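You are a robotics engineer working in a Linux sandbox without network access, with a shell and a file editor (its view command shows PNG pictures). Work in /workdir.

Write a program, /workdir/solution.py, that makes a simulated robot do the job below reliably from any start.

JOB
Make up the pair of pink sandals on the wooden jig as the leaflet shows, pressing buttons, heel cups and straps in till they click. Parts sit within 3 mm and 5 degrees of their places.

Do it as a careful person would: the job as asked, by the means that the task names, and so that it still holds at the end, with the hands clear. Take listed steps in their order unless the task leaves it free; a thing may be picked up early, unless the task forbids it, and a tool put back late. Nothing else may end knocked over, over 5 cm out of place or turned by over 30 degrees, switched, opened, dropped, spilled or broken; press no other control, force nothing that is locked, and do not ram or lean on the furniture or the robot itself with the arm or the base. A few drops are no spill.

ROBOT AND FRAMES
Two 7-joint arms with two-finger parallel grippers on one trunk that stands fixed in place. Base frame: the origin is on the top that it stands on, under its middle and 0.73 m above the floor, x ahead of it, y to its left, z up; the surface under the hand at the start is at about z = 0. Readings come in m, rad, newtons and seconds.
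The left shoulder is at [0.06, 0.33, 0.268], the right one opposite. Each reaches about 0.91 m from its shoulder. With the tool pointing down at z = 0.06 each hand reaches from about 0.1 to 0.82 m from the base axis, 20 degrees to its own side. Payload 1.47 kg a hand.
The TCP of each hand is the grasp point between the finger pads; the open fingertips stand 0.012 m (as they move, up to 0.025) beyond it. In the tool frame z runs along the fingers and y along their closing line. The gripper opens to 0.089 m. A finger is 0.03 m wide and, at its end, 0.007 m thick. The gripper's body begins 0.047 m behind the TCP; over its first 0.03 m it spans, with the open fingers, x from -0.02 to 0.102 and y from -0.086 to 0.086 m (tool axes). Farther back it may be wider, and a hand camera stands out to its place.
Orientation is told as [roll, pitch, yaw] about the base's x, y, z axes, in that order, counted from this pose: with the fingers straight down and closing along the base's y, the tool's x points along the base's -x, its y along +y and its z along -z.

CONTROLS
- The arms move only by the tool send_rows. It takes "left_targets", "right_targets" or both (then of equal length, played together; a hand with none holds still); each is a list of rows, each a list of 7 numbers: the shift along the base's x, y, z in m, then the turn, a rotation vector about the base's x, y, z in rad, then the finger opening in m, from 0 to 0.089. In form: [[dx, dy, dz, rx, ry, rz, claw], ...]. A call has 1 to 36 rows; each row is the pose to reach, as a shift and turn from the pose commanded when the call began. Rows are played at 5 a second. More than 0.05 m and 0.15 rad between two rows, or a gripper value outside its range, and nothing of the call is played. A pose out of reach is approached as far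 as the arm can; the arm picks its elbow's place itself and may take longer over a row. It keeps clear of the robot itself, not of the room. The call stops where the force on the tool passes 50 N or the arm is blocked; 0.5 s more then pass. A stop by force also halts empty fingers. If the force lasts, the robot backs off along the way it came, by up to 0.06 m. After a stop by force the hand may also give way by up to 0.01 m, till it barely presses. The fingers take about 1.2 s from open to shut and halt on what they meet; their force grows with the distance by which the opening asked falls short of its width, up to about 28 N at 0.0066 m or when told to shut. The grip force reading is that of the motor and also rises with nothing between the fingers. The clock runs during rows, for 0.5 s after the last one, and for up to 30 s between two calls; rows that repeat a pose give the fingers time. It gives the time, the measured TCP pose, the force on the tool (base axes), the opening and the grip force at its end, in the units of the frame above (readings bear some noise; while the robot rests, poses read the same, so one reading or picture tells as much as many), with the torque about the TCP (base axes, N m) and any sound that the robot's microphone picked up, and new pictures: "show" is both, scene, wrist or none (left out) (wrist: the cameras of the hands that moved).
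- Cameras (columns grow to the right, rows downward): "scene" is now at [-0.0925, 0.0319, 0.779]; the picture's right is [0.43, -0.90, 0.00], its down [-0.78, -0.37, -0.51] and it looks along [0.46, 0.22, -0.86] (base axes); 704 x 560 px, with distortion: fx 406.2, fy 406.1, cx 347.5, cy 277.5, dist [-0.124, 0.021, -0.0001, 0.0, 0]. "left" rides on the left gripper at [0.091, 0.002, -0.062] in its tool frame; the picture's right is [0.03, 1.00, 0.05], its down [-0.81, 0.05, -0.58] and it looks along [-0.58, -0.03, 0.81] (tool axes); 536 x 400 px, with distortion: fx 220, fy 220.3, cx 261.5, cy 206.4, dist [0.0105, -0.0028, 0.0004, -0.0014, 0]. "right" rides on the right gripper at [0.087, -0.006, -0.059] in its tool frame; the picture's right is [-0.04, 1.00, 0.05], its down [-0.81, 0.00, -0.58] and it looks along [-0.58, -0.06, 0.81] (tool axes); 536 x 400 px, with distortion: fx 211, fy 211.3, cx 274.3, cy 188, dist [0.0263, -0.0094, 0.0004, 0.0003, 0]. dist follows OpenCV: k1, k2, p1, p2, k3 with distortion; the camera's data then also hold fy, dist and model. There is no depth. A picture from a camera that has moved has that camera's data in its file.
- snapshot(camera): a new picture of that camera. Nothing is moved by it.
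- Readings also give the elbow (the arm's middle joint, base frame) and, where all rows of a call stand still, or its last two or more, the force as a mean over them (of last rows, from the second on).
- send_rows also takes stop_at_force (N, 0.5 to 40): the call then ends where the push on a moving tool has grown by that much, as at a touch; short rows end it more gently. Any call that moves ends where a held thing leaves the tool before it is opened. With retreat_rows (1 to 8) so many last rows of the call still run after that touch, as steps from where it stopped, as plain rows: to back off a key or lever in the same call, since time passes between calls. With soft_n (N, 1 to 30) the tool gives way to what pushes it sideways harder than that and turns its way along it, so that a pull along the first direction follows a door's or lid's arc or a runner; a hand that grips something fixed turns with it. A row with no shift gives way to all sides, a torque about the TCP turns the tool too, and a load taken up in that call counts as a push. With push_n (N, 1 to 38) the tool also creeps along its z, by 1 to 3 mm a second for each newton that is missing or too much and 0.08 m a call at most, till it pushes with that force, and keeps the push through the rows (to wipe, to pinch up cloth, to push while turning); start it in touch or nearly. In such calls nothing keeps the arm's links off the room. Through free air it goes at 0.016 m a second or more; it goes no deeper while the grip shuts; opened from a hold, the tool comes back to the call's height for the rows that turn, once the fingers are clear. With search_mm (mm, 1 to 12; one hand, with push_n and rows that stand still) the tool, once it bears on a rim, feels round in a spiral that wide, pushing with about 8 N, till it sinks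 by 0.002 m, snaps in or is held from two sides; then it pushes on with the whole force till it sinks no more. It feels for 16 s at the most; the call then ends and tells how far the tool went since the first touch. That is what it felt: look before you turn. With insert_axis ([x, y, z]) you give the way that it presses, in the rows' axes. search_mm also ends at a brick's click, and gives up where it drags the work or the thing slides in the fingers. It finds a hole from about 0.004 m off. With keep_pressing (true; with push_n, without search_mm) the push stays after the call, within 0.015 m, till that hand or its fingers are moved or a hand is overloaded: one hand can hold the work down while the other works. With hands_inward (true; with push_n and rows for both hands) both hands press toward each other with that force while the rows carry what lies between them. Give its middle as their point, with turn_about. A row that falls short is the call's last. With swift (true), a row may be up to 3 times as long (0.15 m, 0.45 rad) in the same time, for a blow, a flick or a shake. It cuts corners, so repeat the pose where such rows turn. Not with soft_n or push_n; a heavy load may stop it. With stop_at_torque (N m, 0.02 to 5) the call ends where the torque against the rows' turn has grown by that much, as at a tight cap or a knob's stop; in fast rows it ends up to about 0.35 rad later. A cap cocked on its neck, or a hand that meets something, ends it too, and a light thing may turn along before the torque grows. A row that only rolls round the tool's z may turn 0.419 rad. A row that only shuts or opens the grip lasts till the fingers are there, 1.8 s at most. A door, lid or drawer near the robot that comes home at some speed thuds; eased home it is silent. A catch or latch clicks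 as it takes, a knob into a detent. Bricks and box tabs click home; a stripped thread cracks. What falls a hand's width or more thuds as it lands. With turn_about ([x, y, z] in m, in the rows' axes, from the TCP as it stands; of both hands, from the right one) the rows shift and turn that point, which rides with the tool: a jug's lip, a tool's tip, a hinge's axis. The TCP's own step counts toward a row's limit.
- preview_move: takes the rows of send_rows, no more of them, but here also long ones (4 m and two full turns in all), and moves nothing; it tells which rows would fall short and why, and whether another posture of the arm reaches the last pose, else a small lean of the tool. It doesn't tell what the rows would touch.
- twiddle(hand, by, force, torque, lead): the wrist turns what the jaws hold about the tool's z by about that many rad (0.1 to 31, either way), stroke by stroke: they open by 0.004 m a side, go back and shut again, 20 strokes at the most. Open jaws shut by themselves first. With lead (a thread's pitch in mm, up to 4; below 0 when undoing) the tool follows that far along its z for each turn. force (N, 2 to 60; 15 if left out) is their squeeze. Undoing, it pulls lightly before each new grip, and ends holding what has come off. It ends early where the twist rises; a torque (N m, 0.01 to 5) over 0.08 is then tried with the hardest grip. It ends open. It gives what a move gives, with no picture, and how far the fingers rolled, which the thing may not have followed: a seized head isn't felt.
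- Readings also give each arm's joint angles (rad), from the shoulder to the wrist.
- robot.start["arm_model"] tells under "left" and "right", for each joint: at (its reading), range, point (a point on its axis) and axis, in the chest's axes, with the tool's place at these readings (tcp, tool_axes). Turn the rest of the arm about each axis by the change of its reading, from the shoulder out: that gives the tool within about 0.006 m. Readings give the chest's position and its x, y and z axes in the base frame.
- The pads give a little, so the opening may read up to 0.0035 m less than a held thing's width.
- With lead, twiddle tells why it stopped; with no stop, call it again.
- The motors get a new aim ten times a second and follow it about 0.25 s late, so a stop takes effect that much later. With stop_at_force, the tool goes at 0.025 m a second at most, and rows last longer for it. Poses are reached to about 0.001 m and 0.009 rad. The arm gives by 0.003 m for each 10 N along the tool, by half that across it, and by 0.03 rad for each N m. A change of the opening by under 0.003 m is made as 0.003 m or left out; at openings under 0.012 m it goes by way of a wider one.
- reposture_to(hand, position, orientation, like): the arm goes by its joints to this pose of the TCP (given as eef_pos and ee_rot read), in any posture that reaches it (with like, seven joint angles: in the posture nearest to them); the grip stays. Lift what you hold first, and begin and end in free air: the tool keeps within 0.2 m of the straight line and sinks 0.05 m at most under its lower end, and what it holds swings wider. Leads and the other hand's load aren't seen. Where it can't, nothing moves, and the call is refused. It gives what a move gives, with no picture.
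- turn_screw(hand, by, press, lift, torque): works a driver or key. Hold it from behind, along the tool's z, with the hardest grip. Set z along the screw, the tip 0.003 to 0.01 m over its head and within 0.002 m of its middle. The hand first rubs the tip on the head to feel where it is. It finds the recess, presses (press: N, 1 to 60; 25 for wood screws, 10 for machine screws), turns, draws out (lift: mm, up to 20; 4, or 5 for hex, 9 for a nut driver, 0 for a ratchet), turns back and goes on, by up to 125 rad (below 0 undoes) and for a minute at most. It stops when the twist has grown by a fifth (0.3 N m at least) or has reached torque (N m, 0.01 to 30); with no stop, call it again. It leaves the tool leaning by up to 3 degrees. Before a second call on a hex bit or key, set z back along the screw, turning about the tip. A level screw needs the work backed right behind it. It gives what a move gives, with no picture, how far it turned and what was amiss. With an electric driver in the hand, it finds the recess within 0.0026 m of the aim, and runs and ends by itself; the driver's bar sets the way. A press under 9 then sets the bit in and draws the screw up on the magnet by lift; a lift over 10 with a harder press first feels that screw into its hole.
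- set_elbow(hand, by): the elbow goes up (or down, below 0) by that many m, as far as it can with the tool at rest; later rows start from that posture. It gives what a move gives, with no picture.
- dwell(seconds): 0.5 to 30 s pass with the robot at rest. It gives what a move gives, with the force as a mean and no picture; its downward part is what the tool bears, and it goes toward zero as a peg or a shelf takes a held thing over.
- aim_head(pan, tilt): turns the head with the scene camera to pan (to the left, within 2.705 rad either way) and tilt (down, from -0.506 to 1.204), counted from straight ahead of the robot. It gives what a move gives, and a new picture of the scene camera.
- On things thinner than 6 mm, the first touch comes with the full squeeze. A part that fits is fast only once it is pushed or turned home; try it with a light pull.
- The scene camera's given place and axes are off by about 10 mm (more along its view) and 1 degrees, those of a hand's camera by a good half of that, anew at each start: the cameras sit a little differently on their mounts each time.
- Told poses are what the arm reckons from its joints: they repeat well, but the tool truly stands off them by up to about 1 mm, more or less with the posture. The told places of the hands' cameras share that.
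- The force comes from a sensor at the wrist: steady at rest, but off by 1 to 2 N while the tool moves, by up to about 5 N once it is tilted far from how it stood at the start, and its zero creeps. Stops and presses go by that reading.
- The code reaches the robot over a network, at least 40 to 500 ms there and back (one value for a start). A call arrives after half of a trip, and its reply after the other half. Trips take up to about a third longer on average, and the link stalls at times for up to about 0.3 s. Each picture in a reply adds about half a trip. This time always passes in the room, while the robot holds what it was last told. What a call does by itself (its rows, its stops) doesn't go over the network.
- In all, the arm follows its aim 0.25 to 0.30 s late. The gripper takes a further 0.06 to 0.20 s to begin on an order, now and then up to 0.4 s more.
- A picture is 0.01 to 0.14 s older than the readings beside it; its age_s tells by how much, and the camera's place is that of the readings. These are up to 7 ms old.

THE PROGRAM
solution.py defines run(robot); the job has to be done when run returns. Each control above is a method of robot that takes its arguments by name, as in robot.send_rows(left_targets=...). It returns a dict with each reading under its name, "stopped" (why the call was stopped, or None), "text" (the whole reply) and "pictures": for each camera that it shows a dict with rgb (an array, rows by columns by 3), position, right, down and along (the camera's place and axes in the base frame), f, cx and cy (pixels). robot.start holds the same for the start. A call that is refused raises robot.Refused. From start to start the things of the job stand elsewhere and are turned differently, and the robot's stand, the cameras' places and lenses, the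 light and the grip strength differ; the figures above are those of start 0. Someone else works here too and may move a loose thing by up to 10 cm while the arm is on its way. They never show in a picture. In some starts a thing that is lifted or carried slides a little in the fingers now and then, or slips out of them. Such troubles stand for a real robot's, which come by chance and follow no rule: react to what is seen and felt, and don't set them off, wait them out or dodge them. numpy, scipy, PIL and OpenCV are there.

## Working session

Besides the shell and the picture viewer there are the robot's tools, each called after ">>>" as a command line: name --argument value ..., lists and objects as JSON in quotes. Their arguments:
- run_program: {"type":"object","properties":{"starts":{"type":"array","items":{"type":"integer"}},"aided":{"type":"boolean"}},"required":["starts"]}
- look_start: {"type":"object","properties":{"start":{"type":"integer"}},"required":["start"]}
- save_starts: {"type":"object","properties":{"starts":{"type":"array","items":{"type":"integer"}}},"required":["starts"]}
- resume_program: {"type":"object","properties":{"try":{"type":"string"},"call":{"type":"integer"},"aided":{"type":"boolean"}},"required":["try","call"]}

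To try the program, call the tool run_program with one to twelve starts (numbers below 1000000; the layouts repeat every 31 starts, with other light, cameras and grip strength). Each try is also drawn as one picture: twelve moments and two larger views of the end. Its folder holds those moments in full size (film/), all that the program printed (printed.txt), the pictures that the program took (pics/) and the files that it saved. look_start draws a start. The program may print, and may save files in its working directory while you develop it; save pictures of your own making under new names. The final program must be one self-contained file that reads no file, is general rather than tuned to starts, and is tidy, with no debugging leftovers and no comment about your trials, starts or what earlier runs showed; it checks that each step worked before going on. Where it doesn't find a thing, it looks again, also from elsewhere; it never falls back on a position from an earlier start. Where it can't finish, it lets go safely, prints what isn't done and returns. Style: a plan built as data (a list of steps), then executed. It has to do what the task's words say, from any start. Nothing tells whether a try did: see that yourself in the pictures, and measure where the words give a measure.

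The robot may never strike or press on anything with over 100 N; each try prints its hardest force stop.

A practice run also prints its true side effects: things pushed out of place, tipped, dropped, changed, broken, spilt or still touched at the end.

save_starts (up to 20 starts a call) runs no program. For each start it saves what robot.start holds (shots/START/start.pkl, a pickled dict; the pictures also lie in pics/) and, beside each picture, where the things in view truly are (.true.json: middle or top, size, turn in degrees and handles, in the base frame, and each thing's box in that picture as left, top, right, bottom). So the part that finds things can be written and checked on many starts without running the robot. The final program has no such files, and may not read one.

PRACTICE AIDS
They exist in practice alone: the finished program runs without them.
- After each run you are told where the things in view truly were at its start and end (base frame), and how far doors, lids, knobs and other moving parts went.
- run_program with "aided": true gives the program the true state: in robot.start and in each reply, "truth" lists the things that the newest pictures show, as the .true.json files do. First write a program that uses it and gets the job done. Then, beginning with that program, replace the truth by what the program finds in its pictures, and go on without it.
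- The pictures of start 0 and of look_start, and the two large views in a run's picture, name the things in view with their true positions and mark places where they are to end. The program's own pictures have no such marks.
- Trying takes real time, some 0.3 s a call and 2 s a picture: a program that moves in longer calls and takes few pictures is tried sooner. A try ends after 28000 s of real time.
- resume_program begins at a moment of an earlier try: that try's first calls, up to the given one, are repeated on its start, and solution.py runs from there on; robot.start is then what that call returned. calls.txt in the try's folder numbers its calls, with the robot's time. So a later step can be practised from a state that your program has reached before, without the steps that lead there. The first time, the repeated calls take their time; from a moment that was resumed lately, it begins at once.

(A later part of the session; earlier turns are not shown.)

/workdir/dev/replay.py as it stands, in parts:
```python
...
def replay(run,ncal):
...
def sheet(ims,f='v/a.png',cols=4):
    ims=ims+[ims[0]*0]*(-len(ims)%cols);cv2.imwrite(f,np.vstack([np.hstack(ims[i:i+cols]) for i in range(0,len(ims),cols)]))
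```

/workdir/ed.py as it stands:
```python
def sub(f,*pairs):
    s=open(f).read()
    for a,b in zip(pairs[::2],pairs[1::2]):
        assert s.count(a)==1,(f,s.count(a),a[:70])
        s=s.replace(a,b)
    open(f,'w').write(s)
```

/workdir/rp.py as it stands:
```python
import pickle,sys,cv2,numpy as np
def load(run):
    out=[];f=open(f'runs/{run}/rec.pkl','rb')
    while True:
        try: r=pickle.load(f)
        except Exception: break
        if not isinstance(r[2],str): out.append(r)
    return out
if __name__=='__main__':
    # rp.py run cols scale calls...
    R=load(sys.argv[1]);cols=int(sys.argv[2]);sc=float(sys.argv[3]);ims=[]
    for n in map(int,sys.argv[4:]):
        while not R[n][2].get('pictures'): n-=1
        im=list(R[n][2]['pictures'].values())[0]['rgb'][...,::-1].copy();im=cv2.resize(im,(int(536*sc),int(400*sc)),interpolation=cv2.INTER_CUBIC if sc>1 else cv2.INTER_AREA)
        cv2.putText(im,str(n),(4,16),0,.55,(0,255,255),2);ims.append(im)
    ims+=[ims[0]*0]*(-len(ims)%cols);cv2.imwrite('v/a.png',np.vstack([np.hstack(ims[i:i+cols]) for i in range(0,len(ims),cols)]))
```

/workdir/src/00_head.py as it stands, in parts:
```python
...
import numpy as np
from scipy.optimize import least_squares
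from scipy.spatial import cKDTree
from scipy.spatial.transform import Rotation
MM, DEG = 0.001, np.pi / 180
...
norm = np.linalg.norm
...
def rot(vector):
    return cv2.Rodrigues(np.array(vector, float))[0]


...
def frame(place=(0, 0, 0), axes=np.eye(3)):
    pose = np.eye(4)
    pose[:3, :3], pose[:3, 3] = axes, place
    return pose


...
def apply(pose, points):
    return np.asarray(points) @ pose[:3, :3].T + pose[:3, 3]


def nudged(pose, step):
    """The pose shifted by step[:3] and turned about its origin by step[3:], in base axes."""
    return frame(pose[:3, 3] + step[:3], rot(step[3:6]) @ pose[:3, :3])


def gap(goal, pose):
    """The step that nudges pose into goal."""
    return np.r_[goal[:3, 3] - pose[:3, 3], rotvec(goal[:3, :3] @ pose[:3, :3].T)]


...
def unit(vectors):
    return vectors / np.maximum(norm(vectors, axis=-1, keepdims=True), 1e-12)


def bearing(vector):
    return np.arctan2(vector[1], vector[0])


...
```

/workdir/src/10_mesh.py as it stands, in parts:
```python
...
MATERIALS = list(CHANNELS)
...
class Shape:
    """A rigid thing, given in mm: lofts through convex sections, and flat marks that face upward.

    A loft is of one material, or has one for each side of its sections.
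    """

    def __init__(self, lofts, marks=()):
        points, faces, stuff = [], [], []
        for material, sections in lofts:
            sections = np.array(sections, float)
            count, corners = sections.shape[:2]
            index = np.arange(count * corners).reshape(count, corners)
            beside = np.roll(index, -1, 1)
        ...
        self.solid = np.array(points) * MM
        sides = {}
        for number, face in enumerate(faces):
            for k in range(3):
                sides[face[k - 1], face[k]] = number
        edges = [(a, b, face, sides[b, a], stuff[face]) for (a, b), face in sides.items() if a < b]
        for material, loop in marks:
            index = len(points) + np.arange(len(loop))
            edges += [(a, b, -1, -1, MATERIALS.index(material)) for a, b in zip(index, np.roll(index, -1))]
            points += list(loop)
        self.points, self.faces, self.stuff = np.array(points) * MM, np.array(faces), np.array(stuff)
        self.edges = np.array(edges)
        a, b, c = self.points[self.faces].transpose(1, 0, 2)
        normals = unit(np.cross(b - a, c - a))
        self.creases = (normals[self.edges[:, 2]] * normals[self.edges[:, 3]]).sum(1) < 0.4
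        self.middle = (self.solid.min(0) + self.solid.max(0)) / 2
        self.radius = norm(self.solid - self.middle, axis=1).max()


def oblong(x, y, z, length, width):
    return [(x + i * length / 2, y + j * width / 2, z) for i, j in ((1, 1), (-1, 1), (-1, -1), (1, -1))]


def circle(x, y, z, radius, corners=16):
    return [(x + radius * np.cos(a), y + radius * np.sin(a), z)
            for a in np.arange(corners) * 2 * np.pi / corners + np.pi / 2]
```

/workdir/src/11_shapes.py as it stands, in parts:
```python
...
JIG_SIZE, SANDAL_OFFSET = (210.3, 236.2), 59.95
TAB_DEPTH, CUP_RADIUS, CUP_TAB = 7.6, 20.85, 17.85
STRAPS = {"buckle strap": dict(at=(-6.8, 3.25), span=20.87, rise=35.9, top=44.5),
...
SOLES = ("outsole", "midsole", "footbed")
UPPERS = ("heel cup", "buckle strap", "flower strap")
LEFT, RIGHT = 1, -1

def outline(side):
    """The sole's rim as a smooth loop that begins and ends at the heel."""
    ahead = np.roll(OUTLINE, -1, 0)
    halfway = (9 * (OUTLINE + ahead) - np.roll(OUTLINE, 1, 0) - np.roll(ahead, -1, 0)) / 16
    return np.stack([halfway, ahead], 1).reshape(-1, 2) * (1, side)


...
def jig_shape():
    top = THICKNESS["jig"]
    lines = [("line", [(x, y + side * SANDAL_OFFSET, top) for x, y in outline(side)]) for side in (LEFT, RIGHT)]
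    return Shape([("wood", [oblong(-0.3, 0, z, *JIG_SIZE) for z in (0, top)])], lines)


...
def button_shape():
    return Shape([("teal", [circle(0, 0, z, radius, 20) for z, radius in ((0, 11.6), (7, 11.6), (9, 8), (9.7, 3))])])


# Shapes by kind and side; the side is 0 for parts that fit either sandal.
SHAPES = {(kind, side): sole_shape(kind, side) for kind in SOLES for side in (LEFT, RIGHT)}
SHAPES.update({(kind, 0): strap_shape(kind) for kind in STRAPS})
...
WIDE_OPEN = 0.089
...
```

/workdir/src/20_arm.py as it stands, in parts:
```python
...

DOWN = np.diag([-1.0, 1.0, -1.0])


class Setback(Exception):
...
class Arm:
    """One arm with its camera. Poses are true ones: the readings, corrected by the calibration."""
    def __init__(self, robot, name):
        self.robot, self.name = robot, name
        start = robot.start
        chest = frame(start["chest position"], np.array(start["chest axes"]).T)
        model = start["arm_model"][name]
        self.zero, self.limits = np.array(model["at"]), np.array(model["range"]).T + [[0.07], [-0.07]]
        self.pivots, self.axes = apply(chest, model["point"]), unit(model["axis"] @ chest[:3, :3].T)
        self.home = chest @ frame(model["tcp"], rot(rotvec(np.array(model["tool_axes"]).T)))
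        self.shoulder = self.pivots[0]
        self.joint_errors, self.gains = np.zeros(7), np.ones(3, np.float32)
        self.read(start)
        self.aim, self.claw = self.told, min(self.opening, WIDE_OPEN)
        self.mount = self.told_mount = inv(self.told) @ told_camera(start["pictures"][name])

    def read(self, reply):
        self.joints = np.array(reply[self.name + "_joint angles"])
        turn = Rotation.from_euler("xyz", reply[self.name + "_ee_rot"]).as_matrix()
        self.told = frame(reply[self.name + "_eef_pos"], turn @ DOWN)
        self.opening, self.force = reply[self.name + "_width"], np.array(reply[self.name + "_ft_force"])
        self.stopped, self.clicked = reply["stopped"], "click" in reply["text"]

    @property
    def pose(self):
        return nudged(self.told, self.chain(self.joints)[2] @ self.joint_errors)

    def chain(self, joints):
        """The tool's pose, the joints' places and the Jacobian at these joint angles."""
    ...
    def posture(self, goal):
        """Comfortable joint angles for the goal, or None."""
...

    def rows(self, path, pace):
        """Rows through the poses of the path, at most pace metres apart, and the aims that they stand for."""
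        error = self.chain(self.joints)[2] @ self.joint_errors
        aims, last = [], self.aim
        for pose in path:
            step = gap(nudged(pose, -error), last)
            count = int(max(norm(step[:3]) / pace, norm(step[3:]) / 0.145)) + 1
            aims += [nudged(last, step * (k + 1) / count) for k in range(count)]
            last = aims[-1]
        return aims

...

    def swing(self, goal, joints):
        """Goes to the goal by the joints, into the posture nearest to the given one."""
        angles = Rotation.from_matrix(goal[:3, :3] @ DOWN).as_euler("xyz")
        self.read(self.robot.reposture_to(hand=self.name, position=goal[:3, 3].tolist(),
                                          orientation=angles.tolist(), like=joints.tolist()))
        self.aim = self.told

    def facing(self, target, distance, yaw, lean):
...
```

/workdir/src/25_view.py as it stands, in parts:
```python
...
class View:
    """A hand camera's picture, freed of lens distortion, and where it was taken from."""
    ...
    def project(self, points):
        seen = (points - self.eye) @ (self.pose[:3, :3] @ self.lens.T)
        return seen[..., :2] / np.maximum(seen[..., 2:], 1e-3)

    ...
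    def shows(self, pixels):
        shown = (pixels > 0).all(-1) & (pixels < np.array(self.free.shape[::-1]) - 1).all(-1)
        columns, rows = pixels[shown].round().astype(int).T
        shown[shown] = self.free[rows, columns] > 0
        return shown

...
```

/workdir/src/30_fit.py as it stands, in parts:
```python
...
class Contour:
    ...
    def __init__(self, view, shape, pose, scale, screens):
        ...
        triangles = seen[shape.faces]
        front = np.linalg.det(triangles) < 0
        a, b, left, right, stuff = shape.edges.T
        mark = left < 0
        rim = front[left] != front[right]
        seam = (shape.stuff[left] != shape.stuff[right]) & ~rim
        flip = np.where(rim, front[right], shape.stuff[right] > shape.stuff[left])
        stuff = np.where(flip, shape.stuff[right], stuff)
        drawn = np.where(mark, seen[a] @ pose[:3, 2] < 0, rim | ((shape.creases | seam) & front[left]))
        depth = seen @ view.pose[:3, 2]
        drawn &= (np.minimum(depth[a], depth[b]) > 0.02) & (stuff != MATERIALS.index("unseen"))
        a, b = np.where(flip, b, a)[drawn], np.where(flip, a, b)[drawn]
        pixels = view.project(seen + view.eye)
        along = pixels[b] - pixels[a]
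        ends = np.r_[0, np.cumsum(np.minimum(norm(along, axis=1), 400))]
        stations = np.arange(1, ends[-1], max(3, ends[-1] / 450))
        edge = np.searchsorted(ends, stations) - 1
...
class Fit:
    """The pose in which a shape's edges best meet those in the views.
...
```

```bash
cd /workdir && cat $(ls -d runs/* | tail -1)/log.txt | grep -v "travel \| down \| fit \|short" | cut -c1-170 | sed 's/  */ /g;s/vs nominal.*//' 
```

```text
[2 t251] ===== heel cup
[9 t264] grip 46.1 46.92 [ 0.5 -1.1 0. ] 20.9
[12 t271] held 0.6805064508776651 163 [-0.03 -0.38 -0.22 6.58 -7.21 -5.63] 
[12 t271] base 0.8964113532746654 318 [ 0.4 0.11 0.84 0. 0. -2.01]
[14 t273] held 0.6234765151560857 164 [ 0.65 0.04 -0.71 1.03 0.18 -3.48] 
[14 t273] base 0.8292070709258983 260 [-0.18 -0.23 0.14 0. 0. 0.5 ]
[15 t274] aim [-0.17 0.29 8.89 3.71 3.79 2.61]
[16 t276] in [0.31 0.33 2.12 4. 4.67 2.65] [-0.3 -0.9 -0.7]
[17 t278] push 3 [ 0.27 -0.05 0.84 4.47 6.59 2.66] [-2.9 0. 4.4]
[18 t279] push 6 [0.32 0.25 0.83 4.02 4.64 0.66] [-1.8 -1.4 3.6]
[19 t281] push 10 [0.37 0.17 0.74 4.48 6.57 0.66] [-5.3 0.1 9.2]
[22 t284] before 0.6591561672227616 [-0.3 0.78 0.02 -6.92 -7.25 -0.48] [([0.421, 0.322, 0.056], -13.0, 0, [0.034, 0.077])]
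[26 t291] press 4 [ 0.5 0. -0.72] [-0.4 -1.4 4.8]
[27 t292] press 8 [ 0.6 0. -0.82] [-0.9 -1.1 7.1]
[28 t294] press 12 [ 0.91 0.21 -1.12] [-3. -1.1 12.4]
[29 t296] > heard: snap
[29 t296] press 16 [ 1.71 0.42 -2.51] [-5.4 0.9 16.6]
[30 t298] press 20 [ 1.91 0.32 -2.71] [-7. 1. 19.9]
[31 t300] press 24 [ 2.02 0.42 -2.81] [-8.7 1.4 23.7]
[32 t302] press 28 [ 2.02 0.22 -2.91] [-9.3 1.7 28.4]
[33 t303] press 33 [ 2.22 0.22 -2.91] [-11. 1.2 31.9]
[34 t305] press 38 [ 2.22 0.63 -3.1 ] [-13.5 2.1 37.8]
[35 t306] > stopped in row 1 (left hand): the held thing left the tool; the commanded pose is now the measured one
[37 t308] after 0.7897371968478042 [-0.89 0.25 -0.48 0. 0. 4.96] [419.05 321.91 54.67] [([0.419, 0.322, 0.054], -12.0, 0, [0.033, 0.076])]
[37 t308] ===== buckle strap
[44 t319] grip 46.4 46.92 [ 0.6 -1. -0.4] 21.7
[47 t328] held 0.15644100561356566 188 [-0.5 0.17 0.35 -5.39 7.59 -4.88] 
[47 t328] base 0.7354753495043089 285 [-0.24 0.8 -0.05 0. 0. 5.2 ]
[49 t329] held 0.15788548622969728 186 [-0.76 -0.52 0.8 -1.39 18.34 -1.5 ] 
[49 t329] base 0.7333618177112962 257 [-0.02 0.24 -0.07 0. 0. -5.08]
[50 t331] aim [-0.26 0.01 10.57 1.2 1.02 -2.55]
[51 t332] in [ 0.23 0.06 8.77 -0.74 1.47 -0.49] [-6.6 -0.6 13.8]
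[52 t349] > the left tool went since the first touch: [-0.003, -0.0025, 0.0002]
[52 t349] search [ -1.86 -2.86 8.73 -8.99 -25.35 0.52] [ 3.5 -2.4 6.6]
[53 t351] push 3 [ -3.59 -2.23 8.83 -7.89 -20.48 -0.47] [ 2.9 -1.7 2.3]
[54 t352] push 6 [ -3.51 -2.23 8.74 -7.66 -19.5 -0.47] [ 0.4 -1. 7. ]
[55 t354] push 10 [ -3.01 -2.23 8.84 -7.66 -19.5 -0.47] [-0.8 -0.7 11.1]
[58 t357] before 0.24662885186438668 [ -4.39 -1.93 6.25 0.09 -24. -1.43] [([0.469, 0.311, 0.061], -13.0, 0, [0.034, 0.088])]
[62 t363] press 4 [-2.55 0.53 0.72] [ 0.9 -0.4 4.2]
[63 t365] press 8 [-2.15 0.43 0.62] [-0.5 -0.2 8.1]
[64 t367] press 12 [-1.45 0.33 0.72] [-2.3 0.2 12.2]
[65 t369] press 16 [-0.95 0.73 0.52] [-2.9 0.7 16. ]
[66 t371] > heard: snap
[66 t371] press 20 [-1.45 0.63 -0.58] [-8. 0.5 21.5]
[67 t372] press 24 [-1.15 0.63 -0.58] [-7.5 -0.2 24.4]
[68 t374] press 28 [-0.65 0.83 -0.48] [-8.7 -0.4 26.9]
[69 t376] press 33 [-0.25 0.83 -0.48] [-11.8 -0.2 33.4]
[70 t378] press 38 [-0.05 0.73 -0.48] [-12.6 0.6 37.2]
[73 t381] after 0.7270967444300127 [ 0.14 -3.13 -0.16 0. 0. -4.62] [470.86 310.74 59.61] [([0.471, 0.311, 0.06], -13.0, 0, [0.033, 0.086])]
[73 t381] ===== flower strap
[80 t392] grip 62.4 62.73000000000001 [ 0.7 -0.8 -0.2] 22.2
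[83 t396] held 0.6085602453124239 179 [ -0.01 0.26 -0.57 0.53 -11.52 -2.29] 
[83 t396] base 0.7015348456230253 211 [ 0.13 -3.27 0.01 0. 0. -5.58]
[85 t397] held 0.5818456539771563 180 [ 0.44 0.02 -0.14 -2.29 7.86 0.4 ] 
[85 t397] base 0.48988758401126203 210 [-0.38 0.2 -0.2 0. 0. -1.45]
[86 t399] aim [-1.83 -0.34 7.58 -1.5 7.16 -2.03]
[87 t400] in [-1.8 -0.03 1.89 -0.97 4.98 -2.03] [2.1 0.3 4.6]
[88 t402] push 3 [-2. 0.07 1.89 -0.97 4.98 -2.03] [3.5 0.3 1.9]
[89 t404] push 6 [-1.9 0.07 1.79 -0.97 4.98 -2.03] [1.8 0.2 5.7]
[90 t405] push 10 [-1.4 -0.23 1.69 -0.97 4.98 -2.03] [-0.3 0.4 10.1]
[93 t409] before 0.6275493276214162 [-1.69 0.04 1.85 6.31 9.36 -2.26] [([0.517, 0.296, 0.055], -13.0, 0, [0.034, 0.076])]
[97 t415] press 4 [-0.49 -0.03 0.88] [-0.1 -0.6 4.2]
[98 t416] press 8 [-0.29 -0.13 0.78] [-1.3 0.1 9.7]
[99 t418] press 12 [ 0.01 -0.43 0.67] [-2.6 0.2 11.9]
[100 t420] press 16 [ 0.41 0.17 -0.52] [-2.6 -0.3 15.5]
[101 t422] press 20 [ 0.9 -0.03 -2.12] [-5.5 0.7 20.8]
[102 t424] press 24 [ 1.5 0.17 -2.53] [-6.8 -0.4 24.4]
[103 t426] > heard: snap
[103 t426] press 28 [ 1.31 -0.13 -0.73] [-10.3 -0.2 31.7]
[104 t427] press 33 [ 1.51 -0.03 -0.53] [-10.1 0.3 32.1]
[105 t429] press 38 [ 1.8 0.07 -0.53] [-12.6 0.5 37.8]
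[108 t432] after 0.6836259985486491 [ 0.54 0.42 0.03 0. 0. -3.89] [518.88 296.54 54.05] [([0.519, 0.296, 0.054], -13.0, 0, [0.033, 0.075])]
```

```bash
cd /workdir
python3 - <<'E'
from rp import *
ims=[]
for run,n,box in (('009_start89',163,(170,120)),('010_start89',153,(170,120)),('011_start58',47,(170,160)),('010_start89',72,None)):
    im=list(load(run)[n][2]['pictures'].values())[0]['rgb'][...,::-1]
    im=im[box[1]:box[1]+200,box[0]:box[0]+200] if box else im[:,68:468]
    ims.append(cv2.resize(im,(400,400),interpolation=cv2.INTER_CUBIC))
cv2.imwrite('v/a.png',np.hstack(ims))
E
```

```text
(no output)
```

View /workdir/v/a.png

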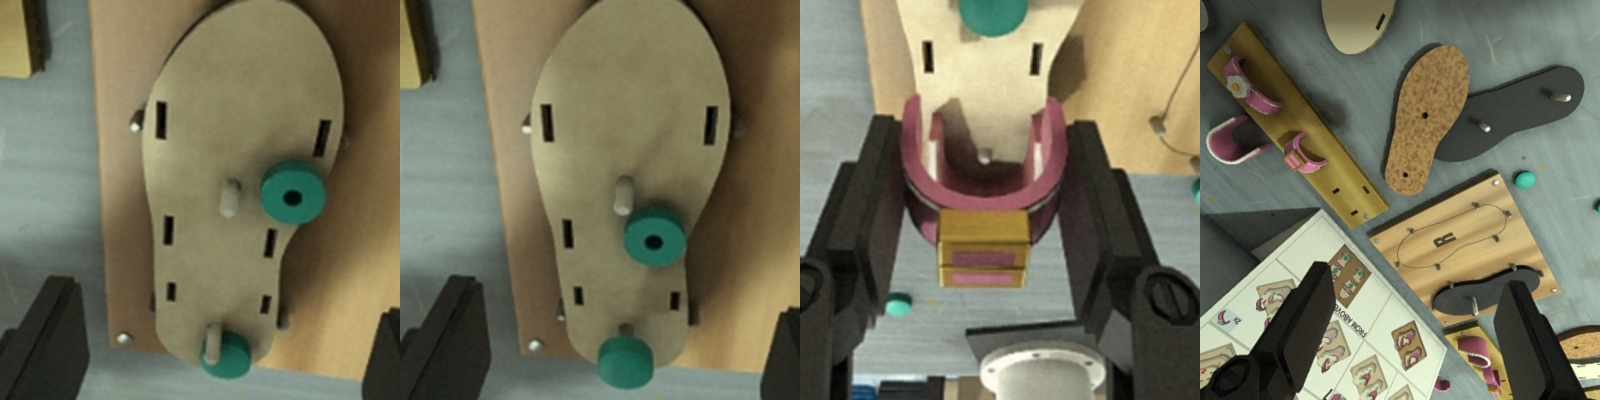

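```bash
cd /workdir && python3 - <<'E'
import ed
ed.sub('src/10_mesh.py',
'''and flat marks that face upward.

    A loft is of one material, or has one for each side of its sections.
''','''and level marks.

    A loft is of one material, or has one for each side of its sections. A mark runs anticlockwise,
    seen from the side that it faces.
''',
'''            edges += [(a, b, -1, -1, MATERIALS.index(material)) for a, b in zip(index, np.roll(index, -1))]
''','''            upward = int(np.cross(loop, np.roll(loop, -1, 0))[:, 2].sum() > 0)
            edges += [(a, b, -1, upward, MATERIALS.index(material)) for a, b in zip(index, np.roll(index, -1))]
''',
'''        self.radius = norm(self.solid - self.middle, axis=1).max()
''','''        self.radius = norm(self.solid - self.middle, axis=1).max()
        self.balance = np.average((a + b + c) / 4, 0, np.linalg.det(self.points[self.faces]))
        areas = np.cumsum(norm(np.cross(b - a, c - a), axis=1))
        drawn = np.searchsorted(areas, (np.arange(500) + 0.5) / 500 * areas[-1])
        shares = np.random.default_rng(0).dirichlet((1, 1, 1), len(drawn))
        self.skin, self.skin_stuff = np.einsum("nk,nkj->nj", shares, self.points[self.faces[drawn]]), self.stuff[drawn]

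    def rests(self):
        """For each way in which the thing can lie on a table: its up direction and its origin's height."""
        hull = ConvexHull(self.solid)
        reach = -(hull.equations[:, :3] @ self.balance + hull.equations[:, 3])
        found = []
        for number in np.argsort(reach):
            up = -hull.equations[number, :3]
            heights = self.solid @ up
            foot = self.solid[heights < heights.min() + 0.15 * MM] - self.balance
            around = np.array(circle(0, 0, 0, 1)) @ levelling(up)
            if (foot @ around.T).max(0).min() > 1.5 * MM and all(up @ other < 0.97 for other, _ in found):
                found.append((up, -heights.min()))
        return found
''')
ed.sub('src/00_head.py',"from scipy.spatial import cKDTree","from scipy.spatial import ConvexHull","from scipy.optimize","from scipy import ndimage\nfrom scipy.optimize",
'''def bearing(''','''def levelling(up):
    """The shortest turn that makes this direction vertical."""
    axis = np.cross(up, Z)
    return rot((unit(axis) if norm(axis) > 1e-6 else Y) * np.arctan2(norm(axis), up[2]))


def bearing(''')
ed.sub('src/11_shapes.py',
'''    lines = [("line", [(x, y + side * SANDAL_OFFSET, top) for x, y in outline(side)]) for side in (LEFT, RIGHT)]
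    return Shape([("wood", [oblong(-0.3, 0, z, *JIG_SIZE) for z in (0, top)])], lines)
''','''    lines = [("line", [(x, y + side * SANDAL_OFFSET, top) for x, y in outline(side)[::-side]]) for side in SIDES]
    pins = [("unseen", [circle(x, (y + SANDAL_OFFSET) * side, z, 2.6, 6) for z in (top, top + PIN_HEIGHT)])
            for x, y in PINS for side in SIDES]
    return Shape([("wood", [oblong(-0.3, 0, z, *JIG_SIZE) for z in (0, top)])] + pins, lines)
''',"LEFT, RIGHT = 1, -1","LEFT, RIGHT = SIDES = 1, -1","for kind in SOLES for side in (LEFT, RIGHT)}","for kind in SOLES for side in SIDES}",
"TAB_DEPTH,  CUP" if 0 else "TAB_DEPTH, CUP_RADIUS","PINS, PIN_HEIGHT = [(-91.5, 1), (-61, 32), (-61, -30.5), (41, 39), (41, -39.5), (92, -4)], 20\nTAB_DEPTH, CUP_RADIUS",
'''    return Shape([("teal", [circle(0, 0, z, radius, 20) for z, radius in ((0, 11.6), (7, 11.6), (9, 8), (9.7, 3))])])
''','''    profile = (0, 11.6), (7, 11.6), (9, 8), (9.7, 3)
    return Shape([("teal", [circle(0, 0, z, radius, 20) for z, radius in profile])],
                 [("hole", circle(0, 0, 0, 3.35)[::-1])])
''')
ed.sub('src/30_fit.py',"seen[a] @ pose[:3, 2] < 0, rim","(seen[a] @ pose[:3, 2] < 0) == right, rim")
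E
cat > t4.py <<'E'
exec(open('dev/replay.py').read())
for k,sh in SHAPES.items():
    if k[1]>=0 and k[0]!='jig': print(k,sh.balance*1000,[(u.round(2).tolist(),round(h*1000,1)) for u,h in sh.rests()][:9],len(sh.rests()))
R,arms,V,cloud=replay('009_start89',12); s=178.6/175
VV=[V[n] for n in V if n<=54]
f=Fit(VV[:13],SHAPES['jig',0],frame((.463,.2485,-.0055),rot(Z*-13*DEG)),s,[.01,.01,.003,0,0,.03,.01]);print(f.score,f.scale*175)
ims=[]
for n in (45,52,54):
    v=V[n];im=cv2.resize(v.raw[...,::-1],None,fx=2.5,fy=2.5,interpolation=cv2.INTER_CUBIC)
    for u in v.project(apply(f.pose,SHAPES['jig',0].solid*f.scale)): cv2.circle(im,tuple(((u+.5)*2.5*8-4).round().astype(int).tolist()),8,(0,255,0),-1,cv2.LINE_AA,3)
    ims.append(im[:800,760:] if n<54 else im[:800,400:])
cv2.imwrite('v/a.png',np.hstack(ims[::2]))
E
OMP_NUM_THREADS=1 python3 t4.py
```

```text
('outsole', 1) [2.06 0.77 4.48] [([0.0, 0.0, 1.0], np.float64(-0.0)), ([-0.0, -0.65, -0.76], np.float64(29.4)), ([0.0, 0.64, -0.77], np.float64(28.9)), ([0.0, 0.0, -1.0], np.float64(36.4)), ([0.08, -1.0, -0.0], np.float64(32.8)), ([0.09, 1.0, 0.0], np.float64(31.8))] 6
('midsole', 1) [2.48 0.77 6.4 ] [([-0.0, 0.0, 1.0], np.float64(-0.0)), ([0.0, 0.0, -1.0], np.float64(12.8)), ([0.08, -1.0, 0.0], np.float64(32.8)), ([0.09, 1.0, -0.0], np.float64(31.8))] 4
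('footbed', 1) [2.48 0.77 4.4 ] [([-0.0, 0.0, 1.0], np.float64(-0.0)), ([0.0, 0.0, -1.0], np.float64(8.8)), ([0.08, -1.0, 0.0], np.float64(32.8)), ([0.09, 1.0, -0.0], np.float64(31.8))] 4
('buckle strap', 0) [ 0.    0.   24.88] [([-1.0, 0.0, -0.0], np.float64(9.5)), ([1.0, 0.0, 0.0], np.float64(9.5)), ([0.0, -0.9, -0.44], np.float64(28.4)), ([0.0, 0.9, -0.44], np.float64(28.4)), ([0.0, 0.0, -1.0], np.float64(44.5)), ([0.0, 0.0, 1.0], np.float64(7.6))] 6
('flower strap', 0) [ 0.   0.  18.4] [([-1.0, 0.0, 0.04], np.float64(9.5)), ([1.0, 0.0, 0.04], np.float64(9.5)), ([0.0, -0.0, -1.0], np.float64(33.6)), ([-0.5, -0.5, -0.71], np.float64(30.1)), ([0.5, -0.5, -0.71], np.float64(30.1)), ([0.5, 0.5, -0.71], np.float64(30.1)), ([-0.5, 0.5, -0.71], np.float64(30.1)), ([0.17, -0.64, -0.75], np.float64(30.9)), ([-0.17, -0.64, -0.75], np.float64(30.9))] 12
('heel cup', 0) [-4.26  0.   14.31] [([-0.44, 0.0, -0.9], np.float64(28.2)), ([1.0, -0.08, -0.01], np.float64(22.8)), ([0.94, -0.33, -0.01], np.float64(22.8)), ([0.94, 0.33, -0.01], np.float64(22.8)), ([0.53, -0.85, -0.01], np.float64(22.7)), ([0.53, 0.85, -0.01], np.float64(22.7)), ([-0.0, -0.0, 1.0], np.float64(7.6)), ([0.27, -0.54, 0.8], np.float64(13.9)), ([0.27, 0.54, 0.8], np.float64(13.9))] 10
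('button', 0) [0.   0.   4.35] [([-0.0, -0.0, 1.0], np.float64(-0.0)), ([-0.0, -0.0, -1.0], np.float64(9.7)), ([-0.99, -0.16, 0.0], np.float64(11.5)), ([0.99, 0.16, 0.0], np.float64(11.5)), ([0.16, 0.99, -0.0], np.float64(11.5)), ([-0.99, 0.16, 0.0], np.float64(11.5)), ([0.89, 0.45, 0.0], np.float64(11.5)), ([0.89, -0.45, -0.0], np.float64(11.5)), ([-0.89, 0.45, -0.0], np.float64(11.5))] 22
0.7567241687167356 178.5787872976144
```

View /workdir/v/a.png

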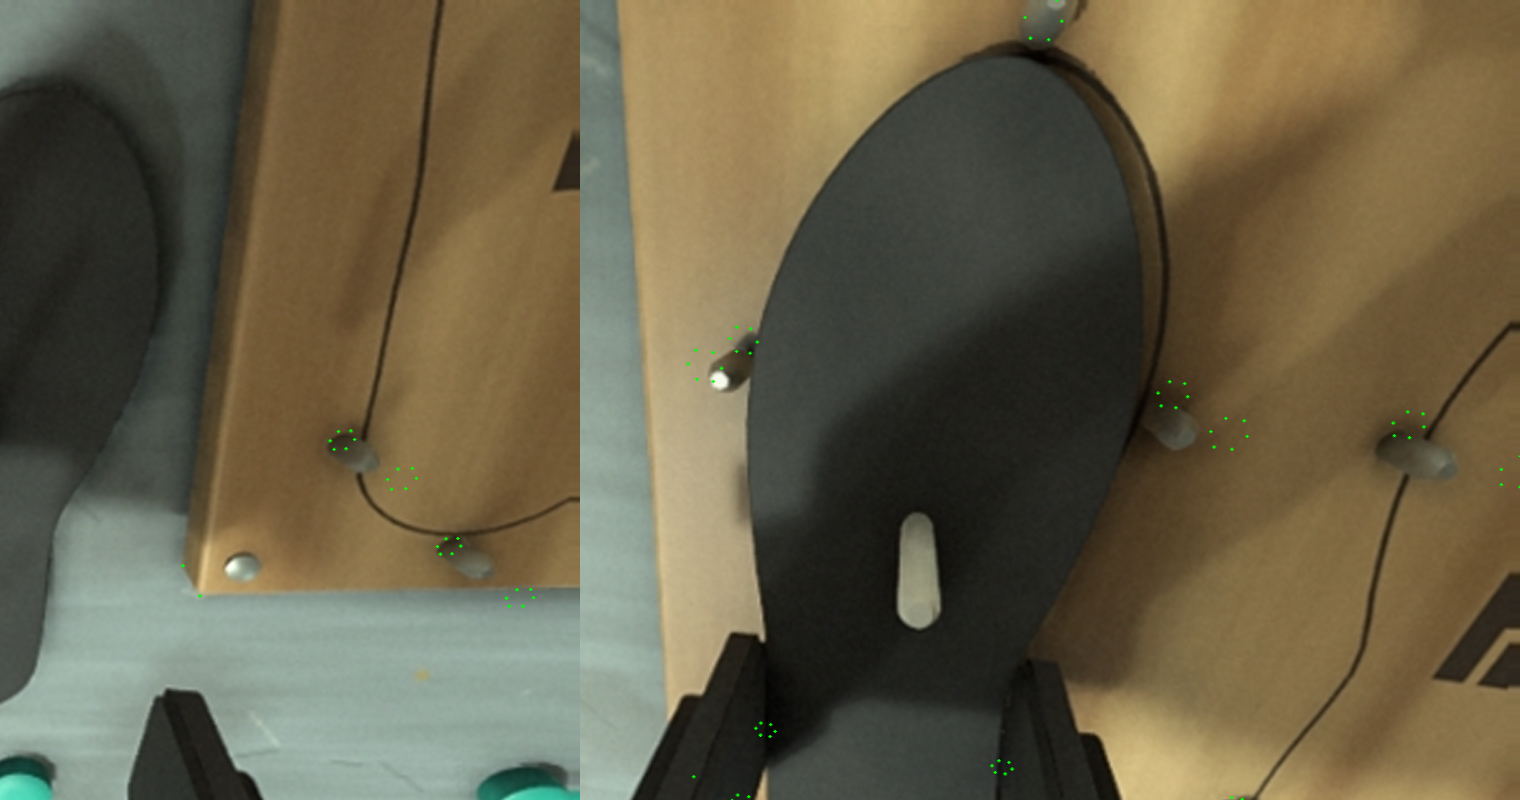

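```bash
cd /workdir && python3 - <<'E'
import ed,re
s=open('src/10_mesh.py').read()
s=s[:s.index("\n    def rests")]+s[s.index("\n\ndef oblong"):]
s=s.replace("        self.balance = np.average((a + b + c) / 4, 0, np.linalg.det(self.points[self.faces]))\n","")
open('src/10_mesh.py','w').write(s)
ed.sub('src/00_head.py',"from scipy.spatial import ConvexHull\n","")
ed.sub('src/11_shapes.py',"[(-91.5, 1), (-61, 32), (-61, -30.5), (41, 39), (41, -39.5), (92, -4)], 20","[(-91.5, 1), (-61.7, 32), (-61.7, -30.5), (36.5, 39.3), (36.5, -39.3), (92, -4)], 11","z, 2.6, 6)","z, 3, 6)")
s=open('src/20_arm.py').read()
a=s.index("    def rows(");b=s.index("    def swing(")
s=s[:a]+'''    def aims(self, legs, pace):
        """Aims at even steps along each leg, which is a pose to go straight to or a curve of poses."""
        error = self.chain(self.joints)[2] @ self.joint_errors
        aims = [self.aim]
        for leg in legs:
            knots = [aims[-1]] + [nudged(pose, -error) for pose in np.reshape(leg, (-1, 4, 4))]
            steps = np.array([gap(b, a) for a, b in itertools.pairwise(knots)])
            lengths = np.maximum(norm(steps[:, :3], axis=1) / pace, norm(steps[:, 3:], axis=1) / 0.145) + 1e-6
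            ends = np.r_[0, np.cumsum(lengths)]
            for station in np.linspace(0, ends[-1], int(ends[-1]) + 2)[1:]:
                k = np.searchsorted(ends, station) - 1
                aims.append(nudged(knots[k], steps[k] * (station - ends[k]) / lengths[k]))
        return aims[1:] or aims

    def rows(self, aims):
        """The aims as the robot takes them; turns count on beyond a half turn."""
        rows, last = [], np.zeros(3)
        for aim in aims:
            shift, turn = np.split(gap(aim, self.aim), 2)
            last = turn - 2 * np.pi * unit(turn) * (norm(turn - last) > np.pi)
            rows.append([*shift.tolist(), *last.tolist(), self.claw])
        return {self.name + "_targets": rows}

    def move(self, *legs, claw=None, pace=0.048, rest=0, **options):
        """Moves along the legs, then stands for rest rows; tells whether it got through without a stop."""
        if claw is not None:
            self.claw = float(np.clip(claw, 0, WIDE_OPEN))
        aims = self.aims(legs, pace)
        aims += aims[-1:] * rest
        for first in range(0, len(aims), 36):
            batch = aims[first:first + 36]
            self.read(self.robot.send_rows(**self.rows(batch), **options))
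            self.track(batch[-1], self.stopped or "push_n" in options)
            if self.stopped:
                return False
        return True

    def track(self, aim, diverted):
        """Keeps up with the commanded pose, which the robot doesn't tell: a mean of where the free tool stands."""
        lag = gap(self.told, aim)
        if diverted or norm(lag[:3]) > 0.02:
            self.aim, self.free_readings = nudged(self.told, np.r_[-GIVE * self.force, 0, 0, 0]), 0
        elif norm(self.force) < 3:
            self.free_readings += 1
            self.aim = nudged(aim, lag / min(self.free_readings, 5))
        else:
            self.aim = aim

    def can_follow(self, *legs):
        aims = self.aims(legs, 0.048)
        return "fall short" not in self.robot.preview_move(**self.rows(aims[::-(len(aims) // 36 + 1)][::-1]))["text"]

'''+s[b:]
open('src/20_arm.py','w').write(s)
ed.sub('src/20_arm.py',"DOWN = np.diag([-1.0, 1.0, -1.0])\n","DOWN = np.diag([-1.0, 1.0, -1.0])\nGIVE = 0.4 * MM  # how far the tool yields to each newton\n",
"        self.aim = self.told\n","        self.aim, self.free_readings = goal, 2\n",
"        self.read(start)\n","        self.clicks = self.free_readings = 0\n        self.read(start)\n",
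'''        self.stopped, self.clicked = reply["stopped"], "click" in reply["text"]
''','''        self.stopped = reply["stopped"]
        self.clicks += any(sound in str(reply.get("heard")) for sound in ("snap", "click"))
''')
E
cat > t4.py <<'E'
exec(open('dev/replay.py').read())
import json
ims=[];T=[]
for n in range(31):
    class Rb: start=pickle.load(open(f'shots/{n}/start.pkl','rb'))
    for h in('left','right'):
        a=Arm(Rb,h);v=View(a,Rb.start['pictures'][h])
        g=np.mgrid[.1:.3:.01,-.25:.25:.01,0:1].reshape(3,-1).T;u=v.project(g);u=u[v.shows(u)].round().astype(int)
        if len(u)<150: continue
        m=np.median(v.raw[u[:,1],u[:,0]],0);T.append(m)
        im=v.raw*(120/m)
        tr=json.load(open(f'shots/{n}/pics/000_{h}.true.json'))['things']
        if len(tr)>=9: ims.append(cv2.resize(im.clip(0,255).astype(np.uint8)[:300,:,::-1],None,fx=.6,fy=.6,interpolation=cv2.INTER_AREA))
T=np.array(T);print(len(T),T.min(0),T.max(0),(T/T.mean(1,keepdims=True)).std(0),(T/T.mean(1,keepdims=True)).mean(0),len(ims))
sheet(ims[:25],cols=5)
E
OMP_NUM_THREADS=1 python3 t4.py
```

```text
32 [46. 46. 44.] [137. 153. 168.] [0.07 0.04 0.08] [0.99 1.03 0.99] 32
```

View /workdir/v/a.png

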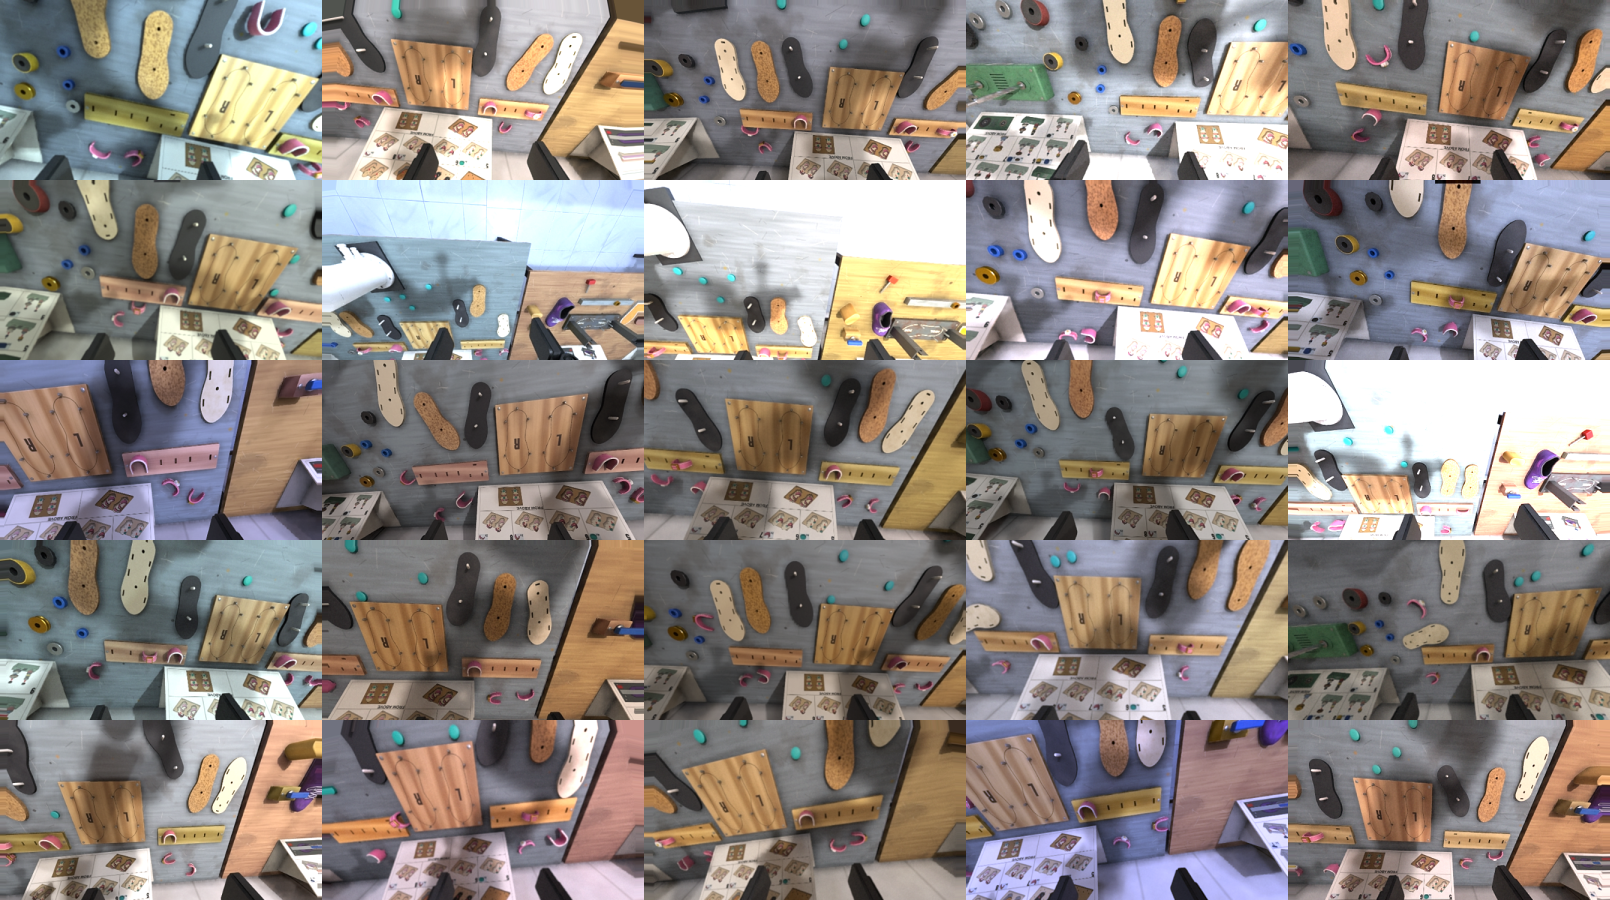

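```bash
cd /workdir && cat > t4.py <<'E'
exec(open('dev/replay.py').read())
import json
R,arms,V,cloud=replay('009_start89',12)
for lo,hi in((-1,-.2),(-.2,.5),(.5,1.5)):
    c=cloud[(cloud[:,1]>lo)&(cloud[:,1]<hi)];print(len(c),c[np.argsort(-c[:,2])[:3]])
L=arms['left'];v=[v for v in V.values() if v.arm is L][0]
G=np.mgrid[.04:.84:.04,-.52:.92:.04,0:1].reshape(3,-1).T
P=np.array([t['centre'] for n in range(31) for c in('scene','left','right') for t in json.load(open(f'shots/{n}/pics/000_{c}.true.json'))['things']])
G=G[norm(G[:,None,:2]-P[:,:2],axis=2).min(1)<.06];G=G[np.minimum(*[norm(G[:,:2]-(.06,y),axis=1) for y in(.33,-.33)])>.1];print(len(G),v.lens[0,0])
def pose(m,az,r,z,rel,p): return frame(np.array([.06,.33*m,0])+rot(Z*az*DEG)@(r,0,z),rot(Z*(az+rel)*DEG)@rot(Y*p*DEG)@DOWN)
def cover(m,p):
    T=pose(m,*p);v.pose=T@L.mount;v.eye=v.pose[:3,3];u=v.project(G);d=G-v.eye
    ok=v.shows(u)&(abs(u-(268,200))<np.array([260,192])*v.lens[0,0]/246).all(1)
    for y in(.33,-.33):
        for t in(.1,.2,.3,.45,.6): ok&=norm((G-t*d)[:,:2]-(.06,y),axis=1)>.075
    return ok*np.clip((.78-norm(d,axis=1))/.25,0,1)
rng=np.random.default_rng(0)
S=[(1,[a,.36,.32,r,p]) for a,r,p in((60,325,0),(15,320,0),(-35,290,20),(-30,220,25),(15,160,15),(55,100,30),(25,40,20))]+[(-1,[a,.36,.32,r,p]) for a,r,p in((45,35,0),(45,100,30),(30,170,15),(20,250,30),(35,320,10))]
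C=[cover(*s) for s in S];cost=lambda C:np.exp(-1.2*sum(C)).mean()
for it in range(12000):
    k=rng.integers(len(S));m,p=S[k];q=list(p);j=rng.choice([0,1,4,0]);q[j]+=rng.choice([-2,-1,1,2,3,-3])*(5 if j!=1 else .02)
    if not(.29<q[1]<.43 and 0<=q[4]<=30 and -50<=q[0]*m<=70): continue
    D=C[:k]+[cover(m,q)]+C[k+1:]
    if cost(D)<cost(C)*(1+.01*rng.random()*(it<8000)): C=D;S[k]=m,q
for m,p in S: print(m,np.round(p,2),arms['left' if m>0 else 'right'].posture(pose(m,*p)))
c=sum(C);print(np.percentile(c,[0,2,10,50]),G[np.argsort(c)[:8],:2].tolist())
E
OMP_NUM_THREADS=1 python3 t4.py
```

```text
27 [[ 0.53 -0.47  0.15]
 [ 0.53 -0.44  0.14]
 [ 0.52 -0.44  0.12]]
188 [[0.64 0.07 0.12]
 [0.63 0.04 0.11]
 [0.63 0.05 0.11]]
19 [[0.45 0.51 0.01]
 [0.54 0.5  0.01]
 [0.48 0.51 0.01]]
550 219.5
1 [ 45.     0.4    0.32 325.    10.  ] [-0.72 -0.15 -0.01  1.91 -0.09  1.52  2.6 ]
1 [ 15.     0.42   0.32 320.    20.  ] [-0.14  0.04 -0.01  1.71 -0.19  1.68  2.56]
1 [-20.     0.42   0.32 290.     5.  ] [ 0.4  -0.18 -0.01  1.96 -0.08  1.39  1.98]
1 [ 20.     0.42   0.32 220.    30.  ] [-0.16 -0.47 -0.01  2.37 -0.5   0.95  1.11]
1 [ 45.     0.36   0.32 160.    25.  ] [-0.9  -0.73  0.01  2.54  0.24  0.95 -0.55]
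1 [ 35.     0.4    0.32 100.    20.  ] [-0.82 -0.29  0.01  2.11  0.36  1.35 -1.68]
1 [30.    0.36  0.32 40.   15.  ] [-0.63 -0.23  0.01  1.99  0.15  1.59 -2.56]
-1 [25.    0.3   0.32 35.   15.  ] [ 0.55 -0.42 -0.    2.16 -0.13  1.63  2.64]
-1 [ 30.     0.38   0.32 100.    30.  ] [ 0.84 -0.34 -0.01  2.18 -0.53  1.4   1.83]
-1 [ 20.     0.34   0.32 170.    25.  ] [ 0.41 -0.84 -0.    2.6  -0.12  0.95  0.28]
-1 [ 15.     0.32   0.32 250.    30.  ] [-0.12 -0.61  0.01  2.4   0.54  1.4  -1.71]
-1 [ 50.     0.38   0.32 320.    15.  ] [ 0.77 -0.16  0.01  1.93  0.15  1.59 -2.55]
[2.12 2.79 3.54 5.03] [[0.8, 0.52], [0.76, 0.76], [0.7200000000000001, 0.76], [0.16, 0.8800000000000001], [0.08, 0.6799999999999999], [0.76, 0.24], [0.04, 0.6000000000000001], [0.04, 0.52]]
```

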